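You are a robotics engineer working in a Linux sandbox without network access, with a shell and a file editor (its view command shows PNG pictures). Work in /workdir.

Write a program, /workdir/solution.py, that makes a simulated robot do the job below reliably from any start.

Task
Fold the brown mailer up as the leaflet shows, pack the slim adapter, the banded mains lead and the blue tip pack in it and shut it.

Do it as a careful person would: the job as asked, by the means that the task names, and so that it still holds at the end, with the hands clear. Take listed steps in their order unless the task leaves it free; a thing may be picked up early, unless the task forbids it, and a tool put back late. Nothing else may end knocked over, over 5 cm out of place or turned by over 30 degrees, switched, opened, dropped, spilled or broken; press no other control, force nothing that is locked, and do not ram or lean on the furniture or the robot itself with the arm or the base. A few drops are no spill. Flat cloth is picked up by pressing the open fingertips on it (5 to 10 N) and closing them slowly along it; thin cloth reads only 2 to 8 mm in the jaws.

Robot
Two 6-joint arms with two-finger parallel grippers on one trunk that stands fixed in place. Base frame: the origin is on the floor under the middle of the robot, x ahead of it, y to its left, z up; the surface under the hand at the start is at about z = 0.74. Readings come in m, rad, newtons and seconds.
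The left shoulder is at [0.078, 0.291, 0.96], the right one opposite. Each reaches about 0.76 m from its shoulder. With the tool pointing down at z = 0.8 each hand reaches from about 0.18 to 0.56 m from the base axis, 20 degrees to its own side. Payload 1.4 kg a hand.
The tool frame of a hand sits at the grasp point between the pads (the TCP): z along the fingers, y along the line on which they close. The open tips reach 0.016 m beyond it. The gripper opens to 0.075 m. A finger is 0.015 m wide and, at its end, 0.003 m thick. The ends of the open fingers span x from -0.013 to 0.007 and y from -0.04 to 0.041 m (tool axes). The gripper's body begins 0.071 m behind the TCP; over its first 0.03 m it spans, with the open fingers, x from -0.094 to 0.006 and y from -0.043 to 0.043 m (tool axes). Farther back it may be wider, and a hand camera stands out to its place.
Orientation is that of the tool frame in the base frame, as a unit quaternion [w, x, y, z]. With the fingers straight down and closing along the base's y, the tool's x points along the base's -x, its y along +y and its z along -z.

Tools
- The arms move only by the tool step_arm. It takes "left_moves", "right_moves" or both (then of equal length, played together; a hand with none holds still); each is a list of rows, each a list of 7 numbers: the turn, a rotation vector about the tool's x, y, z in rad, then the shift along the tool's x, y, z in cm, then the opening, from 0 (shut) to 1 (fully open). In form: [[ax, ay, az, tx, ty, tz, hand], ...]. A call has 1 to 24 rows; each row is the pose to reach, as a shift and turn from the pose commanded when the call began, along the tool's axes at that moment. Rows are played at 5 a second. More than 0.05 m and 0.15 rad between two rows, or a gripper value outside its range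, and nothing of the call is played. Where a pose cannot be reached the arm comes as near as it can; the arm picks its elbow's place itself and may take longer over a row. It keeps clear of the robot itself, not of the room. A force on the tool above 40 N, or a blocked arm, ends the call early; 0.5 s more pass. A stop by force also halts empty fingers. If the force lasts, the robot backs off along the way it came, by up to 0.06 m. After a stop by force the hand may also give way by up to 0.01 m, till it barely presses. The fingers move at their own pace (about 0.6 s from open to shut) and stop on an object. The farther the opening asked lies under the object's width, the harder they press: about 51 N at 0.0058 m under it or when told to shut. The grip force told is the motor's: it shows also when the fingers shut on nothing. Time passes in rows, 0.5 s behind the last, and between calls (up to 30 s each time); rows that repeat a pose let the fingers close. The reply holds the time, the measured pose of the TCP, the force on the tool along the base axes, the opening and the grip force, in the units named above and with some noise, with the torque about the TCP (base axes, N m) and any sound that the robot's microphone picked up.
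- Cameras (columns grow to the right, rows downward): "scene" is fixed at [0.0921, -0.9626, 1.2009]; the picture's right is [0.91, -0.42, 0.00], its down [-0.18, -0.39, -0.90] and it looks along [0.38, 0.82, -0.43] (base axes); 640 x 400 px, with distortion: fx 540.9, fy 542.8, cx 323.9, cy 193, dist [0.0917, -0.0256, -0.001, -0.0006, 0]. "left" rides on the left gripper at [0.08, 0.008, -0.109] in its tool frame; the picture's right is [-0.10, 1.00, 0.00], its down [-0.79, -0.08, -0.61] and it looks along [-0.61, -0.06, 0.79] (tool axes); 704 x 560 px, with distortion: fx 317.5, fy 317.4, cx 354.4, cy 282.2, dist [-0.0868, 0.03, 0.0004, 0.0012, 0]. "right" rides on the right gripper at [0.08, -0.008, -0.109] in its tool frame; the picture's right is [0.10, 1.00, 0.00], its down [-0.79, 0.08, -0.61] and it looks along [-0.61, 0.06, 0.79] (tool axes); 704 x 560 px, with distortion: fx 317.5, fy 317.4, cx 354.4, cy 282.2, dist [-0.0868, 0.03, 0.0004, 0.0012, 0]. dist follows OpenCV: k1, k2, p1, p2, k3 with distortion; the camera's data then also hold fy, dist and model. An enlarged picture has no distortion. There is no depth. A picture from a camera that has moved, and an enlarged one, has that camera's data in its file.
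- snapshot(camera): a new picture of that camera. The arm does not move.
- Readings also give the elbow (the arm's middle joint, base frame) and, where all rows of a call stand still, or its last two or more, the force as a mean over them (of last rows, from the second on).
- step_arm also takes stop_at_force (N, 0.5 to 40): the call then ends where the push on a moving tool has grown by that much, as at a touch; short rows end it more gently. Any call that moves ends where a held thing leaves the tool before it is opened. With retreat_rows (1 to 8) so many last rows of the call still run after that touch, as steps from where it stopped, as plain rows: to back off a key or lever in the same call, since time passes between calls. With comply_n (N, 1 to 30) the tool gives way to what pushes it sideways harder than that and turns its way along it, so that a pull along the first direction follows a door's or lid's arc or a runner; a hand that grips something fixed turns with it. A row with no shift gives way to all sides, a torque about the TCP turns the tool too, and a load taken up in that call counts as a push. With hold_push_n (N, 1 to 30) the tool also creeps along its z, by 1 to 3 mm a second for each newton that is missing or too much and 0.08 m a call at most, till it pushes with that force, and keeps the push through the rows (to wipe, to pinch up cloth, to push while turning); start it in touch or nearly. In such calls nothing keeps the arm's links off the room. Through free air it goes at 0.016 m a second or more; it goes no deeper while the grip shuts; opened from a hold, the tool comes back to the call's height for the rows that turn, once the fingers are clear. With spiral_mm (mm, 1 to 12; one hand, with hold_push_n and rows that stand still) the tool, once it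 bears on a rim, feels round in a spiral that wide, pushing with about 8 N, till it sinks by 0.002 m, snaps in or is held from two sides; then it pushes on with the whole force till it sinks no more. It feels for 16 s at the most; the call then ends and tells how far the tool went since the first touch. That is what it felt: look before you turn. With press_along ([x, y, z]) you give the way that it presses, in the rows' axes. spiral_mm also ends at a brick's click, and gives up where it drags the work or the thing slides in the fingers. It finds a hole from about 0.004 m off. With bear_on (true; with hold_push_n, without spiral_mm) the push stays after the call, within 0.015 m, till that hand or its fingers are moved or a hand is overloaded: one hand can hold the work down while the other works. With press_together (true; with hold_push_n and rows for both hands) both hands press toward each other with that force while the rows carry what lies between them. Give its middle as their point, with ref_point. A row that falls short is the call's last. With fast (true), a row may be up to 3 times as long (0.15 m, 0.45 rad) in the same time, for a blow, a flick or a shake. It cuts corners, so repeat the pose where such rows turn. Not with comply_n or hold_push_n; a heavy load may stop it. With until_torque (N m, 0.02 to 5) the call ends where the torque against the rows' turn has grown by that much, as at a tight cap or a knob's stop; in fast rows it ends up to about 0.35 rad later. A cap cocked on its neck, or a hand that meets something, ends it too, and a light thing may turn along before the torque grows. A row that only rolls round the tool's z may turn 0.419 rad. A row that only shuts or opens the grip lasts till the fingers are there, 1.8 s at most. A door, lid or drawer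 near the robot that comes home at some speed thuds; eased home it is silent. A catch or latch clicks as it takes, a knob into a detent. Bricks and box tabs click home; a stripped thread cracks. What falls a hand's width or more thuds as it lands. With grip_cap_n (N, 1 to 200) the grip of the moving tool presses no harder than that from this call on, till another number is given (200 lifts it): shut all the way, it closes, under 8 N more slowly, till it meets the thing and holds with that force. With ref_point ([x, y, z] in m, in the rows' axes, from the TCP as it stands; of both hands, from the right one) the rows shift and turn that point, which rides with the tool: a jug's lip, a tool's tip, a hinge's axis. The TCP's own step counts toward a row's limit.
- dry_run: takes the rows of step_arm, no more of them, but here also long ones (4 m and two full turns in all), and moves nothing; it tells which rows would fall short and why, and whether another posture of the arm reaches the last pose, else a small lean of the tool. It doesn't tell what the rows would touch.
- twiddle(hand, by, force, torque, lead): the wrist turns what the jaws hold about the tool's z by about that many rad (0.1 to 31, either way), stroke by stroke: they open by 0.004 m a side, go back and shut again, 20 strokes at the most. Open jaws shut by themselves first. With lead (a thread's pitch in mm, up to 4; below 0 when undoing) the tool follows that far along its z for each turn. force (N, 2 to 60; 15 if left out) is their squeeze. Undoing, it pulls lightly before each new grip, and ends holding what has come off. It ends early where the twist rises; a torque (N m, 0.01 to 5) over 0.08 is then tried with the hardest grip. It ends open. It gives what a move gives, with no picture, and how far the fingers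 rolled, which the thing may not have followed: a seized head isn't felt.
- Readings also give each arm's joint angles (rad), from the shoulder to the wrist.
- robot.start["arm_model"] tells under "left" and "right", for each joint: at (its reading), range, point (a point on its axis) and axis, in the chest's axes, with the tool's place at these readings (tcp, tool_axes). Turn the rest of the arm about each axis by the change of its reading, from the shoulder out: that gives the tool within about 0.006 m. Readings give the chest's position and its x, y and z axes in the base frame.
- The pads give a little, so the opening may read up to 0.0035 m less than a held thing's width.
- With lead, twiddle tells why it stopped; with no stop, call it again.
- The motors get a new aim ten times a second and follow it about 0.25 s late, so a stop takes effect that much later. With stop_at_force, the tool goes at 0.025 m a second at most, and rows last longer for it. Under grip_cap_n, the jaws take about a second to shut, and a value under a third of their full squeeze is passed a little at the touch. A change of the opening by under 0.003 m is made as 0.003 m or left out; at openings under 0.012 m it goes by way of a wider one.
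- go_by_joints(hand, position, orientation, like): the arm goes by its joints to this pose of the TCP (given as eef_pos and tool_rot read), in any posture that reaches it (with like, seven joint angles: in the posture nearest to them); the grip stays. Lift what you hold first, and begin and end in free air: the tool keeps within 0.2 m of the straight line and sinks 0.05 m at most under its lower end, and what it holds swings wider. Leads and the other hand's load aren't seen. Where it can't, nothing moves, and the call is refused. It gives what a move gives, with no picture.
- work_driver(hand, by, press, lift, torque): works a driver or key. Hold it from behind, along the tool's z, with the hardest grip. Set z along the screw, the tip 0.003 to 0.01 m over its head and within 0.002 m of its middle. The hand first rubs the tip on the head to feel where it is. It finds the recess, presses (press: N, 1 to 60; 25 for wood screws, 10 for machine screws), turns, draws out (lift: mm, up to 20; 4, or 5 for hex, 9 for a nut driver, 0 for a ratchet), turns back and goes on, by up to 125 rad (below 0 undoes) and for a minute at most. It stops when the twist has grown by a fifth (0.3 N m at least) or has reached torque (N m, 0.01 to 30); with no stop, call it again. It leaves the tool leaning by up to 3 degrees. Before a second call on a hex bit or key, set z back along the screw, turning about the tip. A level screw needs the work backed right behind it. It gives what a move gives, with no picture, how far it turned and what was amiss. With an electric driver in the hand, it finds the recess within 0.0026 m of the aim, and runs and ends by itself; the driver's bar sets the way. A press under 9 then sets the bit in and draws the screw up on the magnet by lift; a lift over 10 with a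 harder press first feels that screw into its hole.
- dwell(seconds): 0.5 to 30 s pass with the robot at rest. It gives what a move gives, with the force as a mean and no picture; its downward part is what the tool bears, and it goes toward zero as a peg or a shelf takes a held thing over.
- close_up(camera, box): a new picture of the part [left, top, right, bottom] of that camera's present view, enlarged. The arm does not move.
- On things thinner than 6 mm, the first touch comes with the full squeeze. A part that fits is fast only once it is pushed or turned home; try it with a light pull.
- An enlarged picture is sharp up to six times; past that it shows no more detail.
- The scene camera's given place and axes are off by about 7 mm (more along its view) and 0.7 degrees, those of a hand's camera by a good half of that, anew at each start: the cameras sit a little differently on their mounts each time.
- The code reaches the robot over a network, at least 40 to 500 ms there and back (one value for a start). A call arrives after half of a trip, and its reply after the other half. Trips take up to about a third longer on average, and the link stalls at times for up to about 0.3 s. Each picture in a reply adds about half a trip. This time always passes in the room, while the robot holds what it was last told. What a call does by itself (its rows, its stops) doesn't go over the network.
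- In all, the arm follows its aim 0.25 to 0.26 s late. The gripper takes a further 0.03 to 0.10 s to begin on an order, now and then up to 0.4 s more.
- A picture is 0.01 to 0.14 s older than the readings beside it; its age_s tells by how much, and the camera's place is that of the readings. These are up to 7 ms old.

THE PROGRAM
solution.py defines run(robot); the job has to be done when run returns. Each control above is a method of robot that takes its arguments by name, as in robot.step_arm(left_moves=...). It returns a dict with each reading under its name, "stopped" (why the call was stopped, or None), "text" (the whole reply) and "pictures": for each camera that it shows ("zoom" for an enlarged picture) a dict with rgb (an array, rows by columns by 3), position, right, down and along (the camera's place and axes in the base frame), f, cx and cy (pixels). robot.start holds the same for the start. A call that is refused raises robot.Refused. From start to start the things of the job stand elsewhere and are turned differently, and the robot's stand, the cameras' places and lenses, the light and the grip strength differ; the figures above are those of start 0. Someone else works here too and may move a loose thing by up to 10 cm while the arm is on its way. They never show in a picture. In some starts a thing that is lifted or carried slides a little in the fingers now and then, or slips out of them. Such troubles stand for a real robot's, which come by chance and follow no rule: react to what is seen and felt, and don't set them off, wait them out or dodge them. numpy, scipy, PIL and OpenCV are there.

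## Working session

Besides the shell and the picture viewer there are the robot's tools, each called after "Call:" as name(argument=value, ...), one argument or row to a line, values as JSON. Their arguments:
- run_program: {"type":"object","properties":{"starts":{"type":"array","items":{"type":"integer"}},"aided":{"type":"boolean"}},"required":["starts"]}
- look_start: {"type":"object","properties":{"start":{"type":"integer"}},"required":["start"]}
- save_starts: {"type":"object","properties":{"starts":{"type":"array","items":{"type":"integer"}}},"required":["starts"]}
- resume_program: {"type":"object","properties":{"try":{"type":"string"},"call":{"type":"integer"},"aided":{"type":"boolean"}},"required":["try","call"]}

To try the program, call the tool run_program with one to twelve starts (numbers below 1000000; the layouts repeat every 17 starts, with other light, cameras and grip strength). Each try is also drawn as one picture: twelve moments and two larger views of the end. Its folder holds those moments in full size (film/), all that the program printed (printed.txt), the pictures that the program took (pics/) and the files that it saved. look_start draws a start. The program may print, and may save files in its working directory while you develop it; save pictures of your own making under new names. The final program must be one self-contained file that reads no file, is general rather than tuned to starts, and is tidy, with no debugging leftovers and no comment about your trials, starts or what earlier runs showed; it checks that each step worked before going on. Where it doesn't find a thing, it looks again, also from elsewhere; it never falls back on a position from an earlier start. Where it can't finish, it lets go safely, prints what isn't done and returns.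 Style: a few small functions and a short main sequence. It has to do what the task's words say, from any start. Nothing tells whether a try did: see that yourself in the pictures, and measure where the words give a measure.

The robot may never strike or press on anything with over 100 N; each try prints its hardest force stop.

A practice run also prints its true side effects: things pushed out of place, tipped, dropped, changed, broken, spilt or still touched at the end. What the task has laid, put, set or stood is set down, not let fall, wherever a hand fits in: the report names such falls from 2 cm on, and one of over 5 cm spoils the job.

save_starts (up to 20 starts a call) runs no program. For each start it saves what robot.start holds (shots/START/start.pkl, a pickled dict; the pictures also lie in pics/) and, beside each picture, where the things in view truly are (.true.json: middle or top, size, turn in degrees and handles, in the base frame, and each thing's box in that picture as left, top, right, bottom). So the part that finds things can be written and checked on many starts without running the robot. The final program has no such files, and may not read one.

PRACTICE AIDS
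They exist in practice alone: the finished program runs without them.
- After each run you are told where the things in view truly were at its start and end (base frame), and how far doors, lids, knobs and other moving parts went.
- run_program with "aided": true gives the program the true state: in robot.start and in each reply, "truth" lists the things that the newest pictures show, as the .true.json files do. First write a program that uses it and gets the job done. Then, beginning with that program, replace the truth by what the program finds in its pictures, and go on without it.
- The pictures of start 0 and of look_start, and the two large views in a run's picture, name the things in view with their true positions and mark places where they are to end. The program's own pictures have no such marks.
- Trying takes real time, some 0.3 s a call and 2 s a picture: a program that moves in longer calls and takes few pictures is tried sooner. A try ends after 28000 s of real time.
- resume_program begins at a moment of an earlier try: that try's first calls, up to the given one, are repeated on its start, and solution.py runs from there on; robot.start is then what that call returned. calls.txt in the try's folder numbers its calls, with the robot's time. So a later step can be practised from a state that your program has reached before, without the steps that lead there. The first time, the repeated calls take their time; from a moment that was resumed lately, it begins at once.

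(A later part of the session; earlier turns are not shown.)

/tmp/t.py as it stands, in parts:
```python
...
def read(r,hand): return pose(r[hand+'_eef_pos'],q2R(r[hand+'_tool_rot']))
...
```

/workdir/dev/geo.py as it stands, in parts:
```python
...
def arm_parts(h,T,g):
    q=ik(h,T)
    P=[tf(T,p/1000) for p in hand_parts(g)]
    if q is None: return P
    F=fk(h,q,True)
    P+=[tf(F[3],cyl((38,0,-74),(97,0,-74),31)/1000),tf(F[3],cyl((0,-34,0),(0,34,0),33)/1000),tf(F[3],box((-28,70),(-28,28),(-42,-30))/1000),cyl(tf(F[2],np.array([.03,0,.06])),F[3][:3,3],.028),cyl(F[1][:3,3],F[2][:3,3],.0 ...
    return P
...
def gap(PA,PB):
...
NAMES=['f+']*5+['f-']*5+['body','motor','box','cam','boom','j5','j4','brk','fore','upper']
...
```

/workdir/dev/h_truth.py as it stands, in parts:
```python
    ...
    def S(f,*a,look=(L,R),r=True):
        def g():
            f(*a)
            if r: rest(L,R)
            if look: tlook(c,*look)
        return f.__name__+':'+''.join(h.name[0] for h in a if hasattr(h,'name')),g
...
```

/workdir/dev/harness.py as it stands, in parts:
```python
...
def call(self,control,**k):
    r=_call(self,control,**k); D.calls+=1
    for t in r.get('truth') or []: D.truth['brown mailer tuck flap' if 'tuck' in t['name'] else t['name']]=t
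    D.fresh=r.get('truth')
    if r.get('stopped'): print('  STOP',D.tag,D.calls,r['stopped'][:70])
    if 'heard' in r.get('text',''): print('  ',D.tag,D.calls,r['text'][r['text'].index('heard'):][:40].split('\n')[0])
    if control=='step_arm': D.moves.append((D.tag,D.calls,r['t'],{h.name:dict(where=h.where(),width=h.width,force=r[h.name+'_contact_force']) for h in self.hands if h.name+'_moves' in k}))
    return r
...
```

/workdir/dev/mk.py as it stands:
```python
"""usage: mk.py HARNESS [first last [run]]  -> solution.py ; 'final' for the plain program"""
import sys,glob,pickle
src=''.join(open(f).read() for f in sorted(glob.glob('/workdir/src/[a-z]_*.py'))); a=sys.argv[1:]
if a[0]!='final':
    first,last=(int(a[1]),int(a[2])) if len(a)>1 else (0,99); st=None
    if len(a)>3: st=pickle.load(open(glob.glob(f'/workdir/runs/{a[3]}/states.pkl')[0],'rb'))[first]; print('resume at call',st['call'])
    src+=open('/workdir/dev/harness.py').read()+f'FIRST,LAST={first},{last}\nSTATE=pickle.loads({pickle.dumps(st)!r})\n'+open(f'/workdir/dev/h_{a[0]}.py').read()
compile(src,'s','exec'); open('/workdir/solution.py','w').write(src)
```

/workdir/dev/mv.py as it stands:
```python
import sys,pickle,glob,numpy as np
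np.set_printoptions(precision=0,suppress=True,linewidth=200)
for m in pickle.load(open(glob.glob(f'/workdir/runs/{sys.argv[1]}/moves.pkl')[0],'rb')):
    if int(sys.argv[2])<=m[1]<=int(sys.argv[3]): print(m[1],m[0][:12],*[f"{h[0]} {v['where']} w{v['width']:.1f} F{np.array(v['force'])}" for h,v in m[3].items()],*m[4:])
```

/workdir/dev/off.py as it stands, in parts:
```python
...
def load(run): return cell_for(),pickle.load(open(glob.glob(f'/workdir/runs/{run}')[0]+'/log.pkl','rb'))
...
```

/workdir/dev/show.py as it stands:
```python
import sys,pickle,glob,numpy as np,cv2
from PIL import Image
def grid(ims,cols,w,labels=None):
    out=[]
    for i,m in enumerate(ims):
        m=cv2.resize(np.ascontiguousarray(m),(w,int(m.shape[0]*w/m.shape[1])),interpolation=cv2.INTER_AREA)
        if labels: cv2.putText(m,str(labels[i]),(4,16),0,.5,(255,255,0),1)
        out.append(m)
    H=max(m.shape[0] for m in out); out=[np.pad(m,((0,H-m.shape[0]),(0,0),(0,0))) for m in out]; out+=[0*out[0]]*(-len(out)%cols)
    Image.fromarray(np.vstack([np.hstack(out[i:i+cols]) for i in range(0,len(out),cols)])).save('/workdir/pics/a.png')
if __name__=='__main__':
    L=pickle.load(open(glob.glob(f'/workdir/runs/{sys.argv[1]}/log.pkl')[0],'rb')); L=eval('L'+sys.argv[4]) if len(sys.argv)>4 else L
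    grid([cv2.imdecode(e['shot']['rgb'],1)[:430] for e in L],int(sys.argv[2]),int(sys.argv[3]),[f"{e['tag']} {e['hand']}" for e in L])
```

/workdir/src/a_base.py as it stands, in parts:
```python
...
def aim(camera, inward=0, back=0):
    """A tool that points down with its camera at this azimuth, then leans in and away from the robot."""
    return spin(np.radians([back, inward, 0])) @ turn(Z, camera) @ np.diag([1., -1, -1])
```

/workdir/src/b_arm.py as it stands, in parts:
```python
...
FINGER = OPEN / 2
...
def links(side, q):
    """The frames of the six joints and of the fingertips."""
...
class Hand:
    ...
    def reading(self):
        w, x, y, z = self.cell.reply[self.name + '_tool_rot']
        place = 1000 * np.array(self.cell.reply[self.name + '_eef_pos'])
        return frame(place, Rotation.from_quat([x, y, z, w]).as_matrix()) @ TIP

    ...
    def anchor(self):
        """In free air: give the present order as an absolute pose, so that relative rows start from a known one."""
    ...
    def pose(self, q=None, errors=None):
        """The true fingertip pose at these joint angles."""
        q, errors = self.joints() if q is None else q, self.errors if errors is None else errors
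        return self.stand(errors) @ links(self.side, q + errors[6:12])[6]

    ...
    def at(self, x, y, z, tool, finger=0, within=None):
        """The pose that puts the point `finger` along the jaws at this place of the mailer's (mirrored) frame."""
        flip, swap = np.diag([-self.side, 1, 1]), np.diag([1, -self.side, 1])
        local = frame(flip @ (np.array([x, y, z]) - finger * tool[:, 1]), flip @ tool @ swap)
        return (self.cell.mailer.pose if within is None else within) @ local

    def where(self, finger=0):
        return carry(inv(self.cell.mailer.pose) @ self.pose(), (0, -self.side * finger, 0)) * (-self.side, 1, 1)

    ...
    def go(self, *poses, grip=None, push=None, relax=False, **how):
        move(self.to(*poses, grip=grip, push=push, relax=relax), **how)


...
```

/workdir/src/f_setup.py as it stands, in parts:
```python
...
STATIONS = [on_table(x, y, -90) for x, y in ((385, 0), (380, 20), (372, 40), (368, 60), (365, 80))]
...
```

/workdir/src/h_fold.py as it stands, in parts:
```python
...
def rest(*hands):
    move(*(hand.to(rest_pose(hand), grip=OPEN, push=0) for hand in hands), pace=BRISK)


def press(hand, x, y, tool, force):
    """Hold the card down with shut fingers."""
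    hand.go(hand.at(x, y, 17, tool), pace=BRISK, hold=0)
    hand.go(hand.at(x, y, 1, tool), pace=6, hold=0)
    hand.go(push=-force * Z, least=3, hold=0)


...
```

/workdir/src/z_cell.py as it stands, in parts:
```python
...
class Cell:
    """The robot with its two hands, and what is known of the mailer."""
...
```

```bash
cd /workdir/dev; cat > t20.py <<'E'
exec(open('off.py').read())
np.set_printoptions(precision=1)
for run in sys.argv[1:]:
    c,L=load(run); S=pickle.load(open(f'/workdir/runs/{run}/states.pkl','rb'))
    for i,s in S.items():
        o=[]
        for n in 'left','right':
            es=[e for e in L if e['hand']==n and s['call']-3<=e['call']<=s['call']]
            if not es: continue
            told,goal,travel,push=s['hands'][n]['order']; side=s['hands'][n]['side']
            d=inv(links(side,goal)[6])@links(side,es[-1]['q'])[6]
            o+=[n[0],1000*(es[-1]['q']-goal),travel.round().astype(int),(links(side,es[-1]['q'])[6]-links(side,goal)[6])[:3,3]]
        if o: print(run[4:],i,*o)
E
python3 t20.py 080_start10 080_start9
```

```text
start10 1 l [ -6.6   0.   -1.8   3.5  -6.2 -10. ] [ 1  1 -1  1 -1 -1] [0.3 1.2 0.5] r [-2.3  1.9 -1.  -5.1 -6.7  1.1] [ 1  1 -1  1 -1 -1] [ 1.5  0.7 -0.1]
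start10 2 l [ 135.1  290.4   17.2 -365.1  162.8  215.9] [-1 -1 -1  1 -1 -1] [ 64.  -26.8 -91.7] r [  30.5  351.7 -132.7 -213.   182.7  125.9] [-1 -1  1  1 -1 -1] [ 70.8  27.9 -91.5]
start10 3 l [  2.   -8.5   3.7 -15.1   0.4   2.4] [-1 -1 -1  1 -1 -1] [ 2.9 -0.7  0.6] r [-11.6  -5.4  16.3 -34.3  17.8  13.1] [-1 -1  1  1 -1 -1] [ 7.6 -2.6 -3. ]
start10 4 l [  1.  -11.6  -0.3 -10.   -1.6   3.5] [-1 -1 -1  1 -1 -1] [ 2.8 -0.9  2.4] r [ -3.9  -8.1   9.9 -23.6  22.3  12.8] [ 1 -1 -1  1 -1 -1] [ 5.8 -1.8 -0.7]
start10 5 l [ -0.7 -12.9  -4.1  -8.8  -3.5   2.2] [-1 -1 -1  1 -1 -1] [ 3.7 -0.8  3.6] r [ -7.8 -16.3  14.  -31.7  23.7  12.6] [-1 -1 -1  1 -1 -1] [ 7.7 -2.4  0.7]
start10 6 l [ 0.7 -1.1 -5.3 -9.8 -5.7  1.4] [ 1 -1 -1  1 -1  1] [ 3.9 -1.5  1.2] r [-12.2 -20.9  11.3 -22.6  17.8  10.7] [-1 -1 -1  1 -1 -1] [ 6.7 -3.6  3. ]
start10 7 l [  7.  -11.1  10.6  -9.9   2.1   4.7] [-1 -1 -1  1 -1 -1] [-0.5 -1.5 -0.2] r [-14.4 -21.6   6.9 -20.9  14.8   8.9] [-1 -1 -1  1 -1 -1] [ 7.6 -3.3  4.4]
start10 8 l [  2.8 -15.    5.5  -8.7  -5.7   1.2] [-1 -1 -1  1 -1 -1] [ 0.8 -1.8  2. ] r [ -7.    0.7  -2.2 -15.3  25.3   4.6] [-1 -1 -1  1  1  1] [ 7.7 -2.8 -0.4]
start9 1 l [-3.8  3.  -2.   2.  -1.5 -3.7] [ 1  1 -1  1 -1 -1] [ 0.3  1.  -0.4] r [ 4.7  6.7 -5.7  1.4 -4.1  2.2] [ 1  1 -1  1 -1 -1] [ 0.6  2.4 -0.5]
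start9 2 l [  85.3  322.   -63.6 -274.4  170.1  164.6] [-1 -1 -1  1 -1 -1] [ 62.8 -28.  -93.8] r [  91.2  326.9  -71.4 -274.6  169.2  170. ] [-1 -1  0  1 -1 -1] [ 63.9  32.  -92.7]
start9 3 l [ 2.5  0.4 -8.  -1.5  4.9  5.6] [-1 -1 -1  1 -1 -1] [ 2.5 -0.9  1.6] r [ 3.  -8.   3.2 -6.1 -1.7  9.3] [-1 -1  0  1 -1 -1] [0.3 1.8 1.5]
start9 4 l [  1.1  -2.5 -10.1   1.3   3.4   4.5] [-1 -1 -1  1 -1 -1] [ 2.5 -0.7  3. ] r [ 1.9  1.8 -9.2 -6.2  0.6 -3.5] [ 1 -1 -1  1 -1 -1] [3.8 1.6 1.5]
start9 5 l [  1.4  -5.5 -12.5   2.8   4.4   4.9] [-1 -1 -1  1 -1 -1] [ 2.9 -0.7  4.4] r [-4.1 -3.6 -3.1 -1.  -3.7 -5.9] [-1 -1 -1  1 -1 -1] [ 1.5 -0.4  1.8]
start9 6 l [  1.6  -4.3 -14.3   5.4   3.9  -0.5] [ 1 -1 -1  1 -1 -1] [ 2.7 -0.6  4.5] r [-6.  -7.  -7.8  4.5 -7.5 -9.4] [-1 -1 -1  1 -1 -1] [ 1.5 -0.4  4. ]
start9 7 l [  4.6   4.9 -12.   -2.2   5.2   7.7] [-1 -1 -1  1 -1 -1] [ 3.4 -1.9  1.3] r [ -7.3  -8.  -13.4   6.8  -8.4  -8.4] [-1 -1 -1  1 -1 -1] [ 2.6 -0.3  5.7]
start9 8 l [  2.2  -0.6 -15.9   0.3   0.3   2. ] [-1 -1 -1  1 -1 -1] [ 4.  -2.   3.9] r [-4.9 -2.3 -2.9  0.6  3.5 -3.6] [-1 -1 -1  1  1  1] [ 1.5 -1.9  1.2]
start9 9 l [ 2.8 -4.3  0.7  0.1 -1.2  5.7] [-1 -1  1  1  1 -1] [-0.5 -1.2  1.1] r [-9.1 -1.   0.8 -2.6 -3.4 -9.3] [-1  1 -1  1 -1  1] [ 1.4 -2.2  0.1]
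start9 10 l [-3.8 -1.   0.5 -2.2 -1.9 -0.9] [-1 -1 -1  1  1 -1] [0.8 0.6 0.2] r [-0.  -0.  -0.2 -6.5  4.3 -4.6] [-1  1 -1  1  1  1] [ 1.9 -0.4 -0.2]
start9 11 l [-0.8  3.3 -5.9  0.4 -2.3 -9.9] [-1  1 -1  1  1  1] [ 1.4 -0.2  0.5] r [-2.7 -4.4 -5.4  5.3  5.8  0.5] [-1 -1 -1  1  1 -1] [ 0.9 -1.6  2.4]
start9 12 l [-6.4 -6.5 -6.9  8.1 -5.6 -3.2] [-1 -1  1  1  1 -1] [0.5 0.9 3.7] r [ 3.  -4.9 -6.6  6.6  0.5  4.9] [ 1 -1 -1  1  1  1] [-0.1  1.1  3. ]
start9 13 l [  0.6  -3.3   2.9 -12.7  -0.8  -1.6] [ 1 -1 -1  1  1  1] [ 2.3 -1.   0.1] r [-0.3 -1.4 -2.8 -0.6  6.3  4.9] [-1 -1  1  1  1 -1] [ 1.3 -0.6  0.9]
start9 15 r [  2.6   0.9  -2.6 -10.7   2.3   2.7] [ 1  1 -1  1  1 -1] [3.1 1.5 0.2]
start9 16 r [-378.8  290.  -685.6  728.2   64.5 1065.3] [-1 -1 -1  1 -1 -1] [ 51.7 -65.4  81.1]
start9 17 r [-4.4  5.3 -8.9  0.4 -2.9 -6.6] [-1  1 -1  1 -1  1] [ 2.6 -0.3  0.7]
```

```bash
cd /workdir/runs; grep -rhoE "(stopped in row|out of reach).{0,330}" */printed.txt | awk '{ $4=""; print }' | cut -c1-330 | sort | uniq -c | sort -rn | awk 'length>100' | head -12
```

```text
      2 stopped in row  (right hand): the held thing left the tool; the commanded pose is now the measured one']
      2 stopped in row  (right hand): the held thing left the tool; the commanded pose is now the measured one
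      2 stopped in row  (left hand): the force on the tool passed its limit at 40 N (the readings are from after the stop); the commanded pose is now the measured one']
      2 stopped in row  (left hand): the force on the tool passed its limit at 40 N (the readings are from after the stop); the commanded pose is now the measured one
      1 stopped in row  (right hand): the force on the tool passed its limit at 45 N (the readings are from after the stop); the commanded pose is now the measured one']
      1 stopped in row  (right hand): the force on the tool passed its limit at 45 N (the readings are from after the stop); the commanded pose is now the measured one
      1 stopped in row  (right hand): the force on the tool passed its limit at 41 N (the readings are from after the stop); the commanded pose is now the measured one']
      1 stopped in row  (right hand): the force on the tool passed its limit at 41 N (the readings are from after the stop); the commanded pose is now the measured one
      1 stopped in row  (right hand): the force on the tool passed its limit at 40 N (the readings are from after the stop); the commanded pose is now the measured one']
      1 stopped in row  (right hand): the force on the tool passed its limit at 40 N (the readings are from after the stop); the commanded pose is now the measured one')
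      1 stopped in row  (right hand): the force on the tool passed its limit at 40 N (the readings are from after the stop); the commanded pose is now the measured one
      1 stopped in row  (right hand): the arm was blocked (hand on something outside); the commanded pose is now the measured one']
```

```bash
cd /workdir/dev; cat sweep.py; cat geo.py | head -90; python3 mv.py 080_start9 140 175
```

```text
"""offline: play the choreography on a perfect robot, check joints / gaps / leaflet"""
import sys,glob,numpy as np
import geo, base1
src=''.join(open(f'/workdir/src/{f}.py').read() for f in ['a_base','b_arm','c_card','h_fold','i_lid'])
exec(src)
def Q(R): q=Rotation.from_matrix(R).as_quat(); return [q[3],*q[:3]]
class Cell:
    def __init__(s,x0,y0,yaw=-90):
        s.mailer=Mailer(); s.mailer.pose=on_table(x0,y0,yaw); s.reply={'pictures':{n:dict(right=X,down=Y,along=Z,position=X) for n in ('left','right')}}; s.rec=[]; s.tag=''; s.calls=0; s.rows=0
        for n,sg in(('left',1),('right',-1)): s.put(n,frame((300,150*sg,1000),DOWN))
        s.left,s.right=Hand(s,'left'),Hand(s,'right')
    def put(s,n,T): T=T@inv(TIP); s.reply.update({n+'_eef_pos':T[:3,3]/1000,n+'_tool_rot':Q(T[:3,:3]),n+'_gripper_width':.003})
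    def call(s,name,**k): s.calls+=1; s.rows+=max(len(v) for v in k.values() if isinstance(v,list)); return dict(stopped=None,text='')
_move,_st=move,stations
def stations(legs,pace,least):
    rows=_st(legs,pace,least); c=legs[0].hand.cell
    for r in rows:
        d={h.name:(h.goal(),h.opening) for h in(c.left,c.right)}; d.update({l.hand.name:(p,l.grip) for l,p in zip(legs,r)}); c.rec.append((c.tag,d))
    return rows
def move(*legs,**k):
    _move(*legs,**k)
    for l in legs: l.hand.cell.put(l.hand.name,l.hand.goal())
def play(c):
    L,R=c.left,c.right
    def S(f,*a,r=True):
        c.tag=f.__name__+':'+''.join(h.name[0] for h in a if isinstance(h,Hand)); f(*a)
        if r: c.tag+='>rest'; rest(L,R)
    S(rest,L,R)
    for h in(R,L): S(prise_flap,h); S(prise_back_ear,h)
    S(prise_front,R); S(raise_front,R)
    for h in(R,L): S(fold_front_ear,h)
    for h in(R,L): S(fold_back_ear,h)
    S(raise_back,L,r=False); S(right_front,R,r=False); S(roll_wall,R,20,r=False); S(click_wall,R,r=False); S(hold_wall,R,r=False); S(let_go_ear,L,r=False); S(roll_wall,L,16,r=False); S(let_go_wall,R,r=False); S(click_wall,L,r=False); S(let_go_wall,L)
    S(bend_wings,L,R); S(crease_wings,L,R); S(bend_tuck,R); S(lower_lid,R); S(press_lid,R)
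def M(T): T=T@inv(TIP); T=T.copy(); T[:3,3]/=1000; return T
def leaf(x,y): return [np.array([[x+dx,y+dy,.74+dz] for dx,dz in((0,0),(.14,.265),(.18,0)) for dy in(0,-.4)])]
if __name__=='__main__':
  for x0,y0 in eval(sys.argv[1]):
    c=Cell(x0,y0)
    try: play(c)
    except Trouble as e: print('TROUBLE',c.tag,e)
    print('==',x0,y0,'calls',c.calls,'rows',c.rows); out={}
    for tag,d in c.rec:
        A={h:geo.arm_parts(h,M(T),g/75) for h,(T,g) in d.items()}; o=out.setdefault(tag,dict(m=(9,''),arm=1,plate=1,leaf=1))
        for h in d:
            q=base1.ik(h,M(d[h][0])); q=LOW if q is None else q; mm=np.minimum(q-LOW,HIGH-q); o['m']=min(o['m'],(base1.margin(h,M(d[h][0])),h[0]+str(mm.argmin()+1))); o['plate']=min(o['plate'],geo.gap(A[h][:-1],geo.PLATE)[0])
        o['arm']=min(o['arm'],geo.gap(A['left'],A['right'])[0]); o['leaf']=min(o['leaf'],geo.gap(A['right'],leaf(.453,-.149))[0])
    for t,o in out.items():
        s=(f" m{o['m'][0]:.2f}{o['m'][1]}" if o['m'][0]<.2 else '')+''.join(f" {k}{o[k]*1000:.0f}" for k,l in(('arm',.035),('plate',.015),('leaf',.025)) if o[k]<l)
        if s: print('  ',t,s)
from base1 import *
from scipy.spatial import ConvexHull, cKDTree
def box(x,y,z): return np.array([[a,b,c] for a in x for b in y for c in z],float)
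def cyl(a,b,r,n=12):
    a=np.array(a,float);b=np.array(b,float); d=(b-a)/np.linalg.norm(b-a); u=np.cross(d,[.3,.5,.8]); u/=np.linalg.norm(u); v=np.cross(d,u)
    c=[r*(np.cos(t)*u+np.sin(t)*v) for t in np.arange(n)*2*np.pi/n]; return np.vstack([a+c,b+c])
def finger(s,w):
    def sl(z,x0,t): return [[6.5,0,z],[6.5,t,z],[x0,0,z],[x0,min(t,4),z],[max(x0,-20),t,z]]
    L=[sl(15,-6,2),sl(-13,-30,6.5),sl(-37,-50,15),sl(-55,-80,22),sl(-58,-97,22),sl(-72,-97,23)]
    return [np.array(a+b,float)*[1,s,1]+[0,s*w,0] for a,b in zip(L[:-1],L[1:])]
def hand_parts(g):
    w=37.5*g
    return finger(1,w)+finger(-1,w)+[box((-94,6),(-43,43),(-101,-71)),cyl((-44,0,-100),(-44,0,-197),29),box((-90,-70),(-14,14),(-130,-100)),box((78,102),(-13,13),(-132,-108)),cyl((-20,0,-135),(85,0,-120),6,6)]
def tf(T,P): return P@T[:3,:3].T+T[:3,3]
def arm_parts(h,T,g):
    q=ik(h,T)
    P=[tf(T,p/1000) for p in hand_parts(g)]
    if q is None: return P
    F=fk(h,q,True)
    P+=[tf(F[3],cyl((38,0,-74),(97,0,-74),31)/1000),tf(F[3],cyl((0,-34,0),(0,34,0),33)/1000),tf(F[3],box((-28,70),(-28,28),(-42,-30))/1000),cyl(tf(F[2],np.array([.03,0,.06])),F[3][:3,3],.028),cyl(F[1][:3,3],F[2][:3,3],.035)]
    return P
def cloud(parts,d=.005):
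    out=[]
    for P in parts:
        H=ConvexHull(P,qhull_options='QJ')
        for a,b,c in P[H.simplices]:
            n=int(max(np.linalg.norm(b-a),np.linalg.norm(c-a),np.linalg.norm(c-b))/d)+1
            i,j=np.meshgrid(np.arange(n+1),np.arange(n+1)); k=i+j<=n
            out.append(a+i[k,None]/n*(b-a)+j[k,None]/n*(c-a))
    X=np.vstack(out); _,i=np.unique(np.round(X/d*1.5),axis=0,return_index=True); return X[i]
def gjk(P,Q):
    """distance of two convex hulls (Gilbert / Frank-Wolfe with line search)"""
    x=P.mean(0)-Q.mean(0); lo=0
    for _ in range(60):
        s=P[np.argmin(P@x)]-Q[np.argmax(Q@x)]; n=np.linalg.norm(x)
        if n<1e-4: return 0.
        lo=max(lo,s@x/n)
        if n-lo<3e-4: break
        d=s-x; x=x+np.clip(-(x@d)/(d@d),0,1)*d
    return max(lo,n-.002) if lo>0 else max(0,n-.002)
def gap(PA,PB):
    c=[]
    for i,P in enumerate(PA):
        for j,Q in enumerate(PB):
            c.append((np.linalg.norm(np.maximum(0,np.maximum(P.min(0)-Q.max(0),Q.min(0)-P.max(0)))),i,j))
    best=(9,0,0)
    for b,i,j in sorted(c):
        if b>=best[0]: break
        best=min(best,(gjk(PA[i],PB[j]),i,j))
    return best
NAMES=['f+']*5+['f-']*5+['body','motor','box','cam','boom','j5','j4','brk','fore','upper']
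PLATE=[box((-.2,.187),(-.42,.42),(.78,.86))]
PAN={'base':(None,None,[(-103,-64),(103,-64),(103,64),(-103,64)]),
 'F':('base',((0,-64),(-1,0)),[(-100,-64),(100,-64),(100,-132),(-100,-132)]),
 'B':('base',((0,64),(1,0)),[(-100,64),(100,64),(100,132),(-100,132)]),
 'lid':('B',((0,132),(1,0)),[(-92,132),(92,132),(92,256),(-92,256)]),
 'tuck':('lid',((0,256),(1,0)),[(-88,256),(88,256),(88,297),(85,309),(78,316),(67,318.5),(-67,318.5),(-78,316),(-85,309),(-88,297)])}
for n,s in(('R',1),('L',-1)):
    m=lambda P:[(s*x,y) for x,y in P]
    ear=[(100,67.5),(156,67.5),(160,71),(160,114),(135,127.5),(100,130)]
    PAN[n+'F']=('F',((100*s,0),(0,-s)),m([(x,-y) for x,y in ear])); PAN[n+'B']=('B',((100*s,0),(0,-s)),m(ear))
    PAN[n+'out']=('base',((103.2*s,0),(0,-s)),m([(103.2,-65.5),(171.3,-65.5),(171.3,65.5),(103.2,65.5)]))
    PAN[n+'top']=(n+'out',((171.3*s,0),(0,-s)),m([(171.3,-61.5),(178.2,-61.3),(178.2,61.3),(171.3,61.5)]))
    PAN[n+'in']=(n+'top',((178.2*s,0),(0,-s)),m([(178.2,-61.3),(244.3,-58.5),(244.3,58.5),(178.2,61.3)]))
    PAN[n+'wing']=('lid',((91.9*s,0),(0,-s)),m([(92,136),(105,138),(117,145),(130,157),(142,173),(151.5,188),(151.5,229),(92,250)]))
def panel_T(ang):
    T={}
    for n,(par,hg,_) in PAN.items():
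        if par is None: T[n]=np.eye(4); continue
        o=pose([hg[0][0]/1000,hg[0][1]/1000,.0015]); T[n]=T[par]@o@pose(R=rv(np.radians(ang.get(n,0))*np.array([*hg[1],0.])))@inv(o)
    return T
def panels(B,ang):
    T=panel_T(ang); return {n:tf(B@T[n],np.array([[x,y,z] for z in(0,3) for x,y in P[2]])/1000) for n,P in PAN.items()}
def render(items,eye,at,f=1500,size=(640,480)):
    z=np.array(at,float)-eye; z/=np.linalg.norm(z); x=np.cross(z,[0,0,1] if abs(z[2])<.99 else [1,0,0]); x/=np.linalg.norm(x); R=np.stack([x,np.cross(z,x),z],1)
    im=np.full((size[1],size[0],3),225,np.uint8); Z=np.zeros(im.shape[:2])
    for P,col in items:
        H=ConvexHull(P,qhull_options='QJ'); Y=(P-eye)@R; uv=Y[:,:2]/Y[:,2:]*f+np.array(size)/2
        for sidx,eq in zip(H.simplices,H.equations):
            if eq[:3]@eye+eq[3]<=0: continue
            t=uv[sidx]; x0,y0=np.maximum(np.floor(t.min(0)).astype(int),0); x1,y1=np.minimum(np.ceil(t.max(0)).astype(int)+1,size)
            if x1<=x0 or y1<=y0: continue
            M=np.c_[t,np.ones(3)]
            if abs(np.linalg.det(M))<1e-6: continue
            U,V=np.meshgrid(np.arange(x0,x1),np.arange(y0,y1)); w=np.stack([U,V,U*0+1],-1)@inv(M); iz=w@(1/Y[sidx,2]); k=(w.min(-1)>=-1e-6)&(iz>Z[y0:y1,x0:x1])
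            Z[y0:y1,x0:x1][k]=iz[k]; im[y0:y1,x0:x1][k]=np.array(col)*(.55+.45*abs(eq[:3]@[.25,.45,.86]))
    return im
def scene(B,ang,hands):
    it=[(P,(225,175,110) if n!='base' else (190,150,100)) for n,P in panels(B,ang).items()]
    for h,(T,g) in hands.items(): it+=[(P,(90,120,200) if h=='left' else (200,90,90)) for P in arm_parts(h,T,g)]
140 8.raise_fron l [ 33.  15. 103.] w0.0 F[-0. -0. -1.]
141 8.raise_fron l [188. -54. 201.] w74.6 F[ 3. -2.  2.] r [174. -45. 200.] w74.8 F[-4. -1. -1.]
144 9.fold_front l [ 42. -56.  19.] w0.0 F[1. 0. 1.] r [ 143. -121.   22.] w0.0 F[ 1. -0.  2.]
145 9.fold_front l [ 40. -55.  16.] w0.0 F[ 4. -2. -2.]
146 9.fold_front l [ 39. -54.   6.] w0.0 F[2. 1. 7.]
147 9.fold_front l [ 41. -54.   4.] w0.0 F[-0.  2. 22.]
148 9.fold_front r [141. -88.  25.] w0.0 F[-4. -1.  2.]
149 9.fold_front r [142. -84.  21.] w29.9 F[-5. -1.  2.]
150 9.fold_front r [135. -74.  18.] w59.8 F[-4. -2.  3.]
151 9.fold_front r [108. -62.  17.] w74.8 F[-2. -3.  2.]
152 9.fold_front r [ 84. -60.  19.] w74.8 F[-2. -4.  3.]
153 9.fold_front r [ 70. -70.  17.] w74.8 F[-2. -4.  1.]
154 9.fold_front r [ 64. -63.  25.] w37.9 F[-3. -1.  1.]
155 9.fold_front r [ 63. -65.  26.] w20.1 F[-4. -1.  1.]
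156 9.fold_front r [ 63. -63.  26.] w44.7 F[-0.  0.  0.]
157 9.fold_front r [110. -62.  20.] w74.6 F[ 2.  1. -3.]
158 9.fold_front r [126. -54. 100.] w74.6 F[ 0.  1. -3.]
159 9.fold_front l [ 37. -54.   7.] w0.0 F[ 0. -0.  6.]
160 9.fold_front l [ 36. -51. 104.] w0.0 F[ 0. -0. -3.]
161 9.fold_front l [190. -52. 200.] w75.0 F[-1.  0. -2.] r [173. -46. 200.] w74.6 F[-4. -0. -2.]
164 10.fold_fron l [ 145. -120.   20.] w0.0 F[ 0. -0.  2.] r [ 41. -61.  17.] w23.0 F[ 0. -1.  2.]
165 10.fold_fron r [ 40. -60.  15.] w0.0 F[ 4.  2. -2.]
166 10.fold_fron r [ 38. -59.   6.] w0.0 F[-0. -2.  5.]
167 10.fold_fron r [ 40. -59.   4.] w0.0 F[ 0. -1. 21.]
168 10.fold_fron l [141. -86.  24.] w0.0 F[-5.  1.  2.]
169 10.fold_fron l [140. -83.  21.] w29.9 F[-5.  1.  2.]
170 10.fold_fron l [132. -75.  18.] w59.8 F[-4.  3.  3.]
171 10.fold_fron l [110. -64.  16.] w74.8 F[-2.  3.  3.]
172 10.fold_fron l [ 84. -60.  18.] w74.8 F[-2.  3.  2.]
173 10.fold_fron l [ 70. -71.  17.] w74.8 F[-2.  4.  2.]
174 10.fold_fron l [ 64. -62.  26.] w37.9 F[-3.  2.  1.]
175 10.fold_fron l [ 62. -64.  27.] w20.7 F[-4.  1.  0.]
```

```bash
cd /workdir/dev; cat > h_stop.py <<'E'
def run(robot):
    c=Cell(robot); L,R=c.hands; c.station=STATIONS[0]
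    def say(t): print(t,*[f"{h.name[0]} err{(h.pose()-h.goal())[:3,3]} told{(h.reading()-h.order.told)[:3,3]} F{np.array(c.reply[h.name+'_contact_force'])}" for h in c.hands])
    rest(L,R); L.anchor(); R.anchor(); rest(L,R); say('rest')
    R.go(R.at(150,-100,60,aim(0,22,22),FINGER)); say('near')
    for y in -140,-150,-160,-170,-180:
        try: R.go(R.at(150,y,30,aim(0,22,22),FINGER),pace=8); say(y)
        except Trouble as e: print(y,c.reply['text'][:900]); say('short'); break
    print(R.where(FINGER))
    c.call('dwell',seconds=1); say('dwell')
    R.go(R.at(150,-100,60,aim(0,22,22),FINGER)); say('back'); R.anchor(); say('anch')
    L.go(grip=0); press(L,100,0,aim(-90,10,10),12); say('press')
    R.go(R.at(150,-60,30,aim(0,10,10)),grip=0)
    r=c.call('step_arm',right_moves=[[0,0,0,0,0,k,0] for k in(1,2,3,4,5,6,7)],stop_at_force=6); print(r['text'][:400]); say('stop')
    c.call('dwell',seconds=1); say('dwell')
    c.call('step_arm',left_moves=[[0,0,0,0,0,0,0]]*3); say('still')
E
python3 mk.py stop
```

```text
(no output)
```

Call:
run_program(
  starts=[0],
)

```text
start 0: the program ran to its end; ended at 36 s after 20 calls; force stops 0; side effects: sample box right front ear is still touched; sample box left side is still touched; picture: runs/081_start0/film.png
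truly, at the start (base frame, m): brown mailer middle [0.366, -0.027, 0.741], turned -78.0 degrees; slim adapter middle [0.411, 0.278, 0.753], turned -7.0 degrees; brown mailer inside top [0.37, -0.026, 0.743], turned -78.0 degrees; banded mains lead middle [0.544, 0.354, 0.749], turned -165.0 degrees; blue tip pack middle [0.369, -0.336, 0.749], turned -59.0 degrees; brown mailer right front ear middle [0.299, -0.173, 0.741], turned to -0.0 degrees (shut 90.0, open 0.0); brown mailer right outer wall middle [0.395, -0.161, 0.741], turned to 0.0 degrees (shut 90.0, open 0.0); brown mailer front wall middle [0.27, -0.047, 0.741], turned to 0.0 degrees (shut 90.0, open 0.0); brown mailer left inner wall middle [0.321, 0.18, 0.741], turned to 0.0 degrees (shut 90.0, open 0.0); brown mailer left wall top middle [0.328, 0.144, 0.741], turned to 0.0 degrees (shut 90.0, open 0.0); brown mailer right wall top middle [0.403, -0.197, 0.741], turned to 0.0 degrees (shut 90.0, open 0.0); brown mailer left outer wall middle [0.336, 0.108, 0.741], turned to 0.0 degrees (shut 90.0, open 0.0); brown mailer left front ear middle [0.244, 0.079, 0.741], turned to -0.0 degrees (shut 90.0, open 0.0); brown mailer right inner wall middle [0.411, -0.233, 0.741], turned to 0.0 degrees (shut 90.0, open 0.0); brown mailer right back ear middle [0.488, -0.132, 0.741], turned to 0.0 degrees (shut 90.0, open 0.0); brown mailer left back ear middle [0.433, 0.12, 0.741], turned to 0.0 degrees (shut 90.0, open 0.0)
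truly, at the end (base frame, m): brown mailer middle [0.366, -0.027, 0.741], turned -78.0 degrees; slim adapter middle [0.411, 0.278, 0.753], turned -7.0 degrees; brown mailer inside top [0.37, -0.026, 0.743], turned -78.0 degrees; banded mains lead middle [0.544, 0.354, 0.749], turned -165.0 degrees; blue tip pack middle [0.369, -0.336, 0.749], turned -59.0 degrees; brown mailer right front ear middle [0.299, -0.173, 0.741], turned to -0.0 degrees (shut 90.0, open 0.0); brown mailer left outer wall middle [0.336, 0.108, 0.741], turned to -0.0 degrees (shut 90.0, open 0.0); brown mailer left back ear middle [0.433, 0.12, 0.742], turned to 0.0 degrees (shut 90.0, open 0.0); brown mailer left wall top middle [0.328, 0.144, 0.741], turned to 0.0 degrees (shut 90.0, open 0.0); brown mailer right outer wall middle [0.395, -0.161, 0.741], turned to 0.0 degrees (shut 90.0, open 0.0); brown mailer right wall top middle [0.403, -0.197, 0.742], turned to -0.0 degrees (shut 90.0, open 0.0); brown mailer left inner wall middle [0.321, 0.18, 0.742], turned to 0.0 degrees (shut 90.0, open 0.0); brown mailer right inner wall middle [0.411, -0.233, 0.742], turned to -0.0 degrees (shut 90.0, open 0.0); brown mailer back wall middle [0.462, -0.006, 0.741], turned to 0.0 degrees (shut 90.0, open 0.0); brown mailer front wall middle [0.27, -0.047, 0.742], turned to 0.0 degrees (shut 90.0, open 0.0); brown mailer left front ear middle [0.244, 0.079, 0.742], turned to 0.0 degrees (shut 90.0, open 0.0)
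truly, parts that move: brown mailer right front ear turns from 90 (shut) to 0 (open) degrees: -0 at the start, -0.1 to -0 on the way, -0 at the end; brown mailer right outer wall turns from 90 (shut) to 0 (open) degrees: 0 at the start, 0 to 0 on the way, 0 at the end; brown mailer front wall turns from 90 (shut) to 0 (open) degrees: 0 at the start, 0 to 0 on the way, 0 at the end; brown mailer left inner wall turns from 90 (shut) to 0 (open) degrees: 0 at the start, 0 to 0 on the way, 0 at the end; brown mailer left wall top turns from 90 (shut) to 0 (open) degrees: 0 at the start, 0 to 0 on the way, 0 at the end; brown mailer right wall top turns from 90 (shut) to 0 (open) degrees: 0 at the start, 0 to 0 on the way, -0 at the end; brown mailer left outer wall turns from 90 (shut) to 0 (open) degrees: 0 at the start, 0 to 0 on the way, -0 at the end; brown mailer left front ear turns from 90 (shut) to 0 (open) degrees: -0 at the start, -0 to -0 on the way, 0 at the end
rr[ 0.2 -1.4 -0.6] told[4. 4. 0.] F[ 3.   1.3 -2. ]
-170 t: 16.2
left_eef_pos: [0.3401, 0.1829, 0.9547]
left_tool_rot: [0.063, 0.043, 0.995, -0.07]
left_contact_force: [-0.9, -0.5, 1.3]
left_ft_torque: [0.04, 0.04, 0.08]
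left_gripper_width: 0.075
left_gripper_force: 0.0
left_joint angles: [0.307, 0.138, 0.0, 1.772, 1.075, 1.468, 0.229]
left_elbow: [0.114, 0.283, 1.2209]
right_eef_pos: [0.2567, -0.1555, 0.7989]
right_tool_rot: [-0.275, 0.68, -0.68, 0.002]
right_contact_force: [3.4, 1.1, -2.5]
right_ft_torque: [0.06, -0.02, 0.05]
right_gripper_width: 0.075
right_gripper_force: 0.1
right_joint angles: [0.757, -0.108, 0.0, 2.857, -0.162, 1.56, -0.81]
right_elbow: [0.054, -0.306, 1.2218]
right hand out of reach, approached as far as the arm can: row 1 (row 1: the arm would meet the robot's body; short by 0.004 m and 0.0 rad)
right joints allow a turn about the tool's z of: [0.524, 0.0]
chest position: [-0.0, 0.0001, 0.9601]
chest axes: [[1.0, 0.0, 
short l err[-1.   1.5 -3. ] told[-1.6  2.4  5.5] F[-0.9 -0.5  1.3] r err[0. 0. 0.] told[0. 0. 0.] F[ 3.4  1.1 -2.5]
[ 151.  -161.4   30.2]
dwell l err[-1.1  1.5 -3.1] told[-1.7  2.4  5.4] F[-1.4 -0.4  0.6] r err[-0.3 -0.3 -0.2] told[-0.3 -0.3 -0.2] F[ 3.1  0.5 -1. ]
back l err[-1.1  1.5 -3.2] told[-1.7  2.4  5.3] F[-1.5 -0.1  1.4] r err[-2.1 -5.7 -0.5] told[-3.  -7.6 -0.3] F[-3.  -0.4 -0.2]
anch l err[-1.   1.4 -3.4] told[-1.6  2.3  5.1] F[-0.5  0.   1.2] r err[ 0.6 -0.9  0.8] told[-0.3 -2.8  1.1] F[-2.8 -0.9  0.5]
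press l err[-1.1  1.4 -3. ] told[ 24.7 -20.4  29.6] F[-0.1  0.9 11. ] r err[ 1.  -0.   0.7] told[ 0.1 -1.9  1.1] F[-2.6 -0.3  0.4]
  STOP  18 stopped in row 4 (right hand): the force on the tool changed by as muc
t: 32.5
left_eef_pos: [0.3872, 0.0996, 0.7577]
left_tool_rot: [0.097, 0.0, 0.991, -0.087]
left_contact_force: [-0.4, 1.4, 4.8]
left_ft_torque: [-0.07, -0.02, 0.02]
left_gripper_width: 0.0
left_gripper_force: 37.5
left_joint angles: [0.468, 0.637, 0.0, 1.932, 0.318, 1.503, 0.476]
left_elbow: [0.2181, 0.2198, 1.1718]
right_eef_pos: [0.3214, -0.153, 0.7642]
right_tool_rot: [0.106, -0.699, 0.707, -0.0
stop l err[-0.1  0.2 -2.1] told[ 25.7 -21.6  30.5] F[-0.4  1.4  4.8] r err[ -5.4  -4.  -22.9] told[ -5.6  -2.9 -21.7] F[-0.1  1.7  3.6]
dwell l err[-0.2  0.2 -2. ] told[ 25.6 -21.6  30.6] F[-0.3  0.5  2.2] r err[ -5.4  -4.  -22.8] told[ -5.6  -2.9 -21.6] F[-0.8 -0.8  3.5]
still l err[-0.2  0.2 -1.9] told[ 25.6 -21.6  30.7] F[0.1 0.1 2.5] r err[ -5.4  -4.  -22.8] told[ -5.6  -2.9 -21.6] F[-1.   0.1  3.5]
```

```bash
cd /workdir/dev; cat > t21.py <<'E'
import geo,numpy as np
from scipy.spatial.transform import Rotation as Ro
T=np.eye(4); T[:3,3]=.2567,-.1555,.7989; T[:3,:3]=Ro.from_quat([.68,-.68,.002,-.275]).as_matrix()
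A=geo.arm_parts('right',T,1)
print([(geo.NAMES[i],round(1000*geo.gap([P],geo.PLATE)[0])) for i,P in enumerate(A)])
E
python3 t21.py; sed -i 's/s.mailer.pose=on_table(x0,y0,yaw);/s.station=s.mailer.pose=on_table(x0,y0,yaw);/' sweep.py; python3 sweep.py "[(365,80)]"; cat t17.py
```

```text
[('f+', 39), ('f+', 26), ('f+', 17), ('f+', 17), ('f+', 13), ('f-', 105), ('f-', 95), ('f-', 92), ('f-', 91), ('f-', 86), ('body', 18), ('motor', 39), ('box', 57), ('cam', 25), ('boom', 34), ('j5', 104), ('j4', 131), ('brk', 113), ('fore', 151), ('upper', 101)]
== 365 80 calls 278 rows 1444
   rest:lr  m0.16r4
   fold_front_ear:r  arm34
   fold_front_ear:l  m0.20l3 arm33
   fold_back_ear:r  leaf5
   click_wall:r  arm35
   bend_wings:lr  m0.06l6
   crease_wings:lr  m0.20l6
exec(open('off.py').read())
import json,geo
def M(T): T=T@inv(TIP); T=T.copy(); T[:3,3]/=1000; return T
ims=[]
for run in []:
    c,L=load(run); P=[pic(c,e) for e in L][:10]
    for p,e in zip(P,L): p.joints=p.joints-FLEX*gravity_load(p.hand.side,p.joints)-(BACKLASH*e['order']['travel'] if 'order' in e else 0)
    tour=lambda *a:P
    t=time.time(); survey(c); print(run,xyyaw(c.station),round(time.time()-t,1))
    im=np.full((*c.taken.shape,3),220,np.uint8); im[needed_room(c)]=(255,200,200); im[c.taken]=80; im[under_blank(c.mailer.pose)]=(200,150,90)
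    for th in THINGS:
        im[cover(c.places[th],footprint(th,0))]=0; g=choose_grasp(c,th)
        if (cover(c.places[th], footprint(th, 0)) & needed_room(c)).any() or g[2:]!=(15,0):
            del c.places[th]; c.places[th]=parking_place(c,g); print('  ',th.name,g[2:],xyyaw(c.places[th]),choose_grasp(c,th)[2:]); im[cover(c.places[th],footprint(th,0))]=(0,0,255)
    ims.append(im[::-1,::-1])

c=cell_for(0)
for s in range(17):
    T={}
    for f in glob.glob(f'/workdir/shots/{s}/pics/*.true.json'):
        for t in json.load(open(f))['things']: T[t['name']]=t
    F=lambda n:on_table(*(1000*np.array(T[n]['centre'][:2])),T[n]['yaw'])
    c.places={th:F(th.name) for th in THINGS}; c.mailer.pose=F('brown mailer'); c.station=STATIONS[2]; tool=aim(-50,5,8); o=[]
    rec=[]; move=lambda *legs,**k:rec.append(legs); drag_blank(c)
    o=[(round(min(l.hand.slack(Q) for legs in rec[:2]+rec[4:5]+rec[6:] for l in legs if l.hand is h for Q in l.poses),2),round(1000*min(geo.gap(geo.arm_parts(h.name,M(l.poses[0]),0)[:-1],geo.PLATE)[0] for l in rec[1] if l.hand is h))) for h in c.hands]
    o.append((0,round(1000*geo.gap(*[geo.arm_parts(l.hand.name,M(l.poses[0]),0) for l in rec[1]])[0])))
    print(s,[choose_grasp(c,th)[2:] for th in THINGS],np.array(o).ravel())
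for v in WIDE_VIEWS+CLOSE_VIEWS: print([round(h.slack(h.at(*v,within=S)),2) for h in c.hands for S in (STATIONS[0],STATIONS[-1])],end=' ')
```

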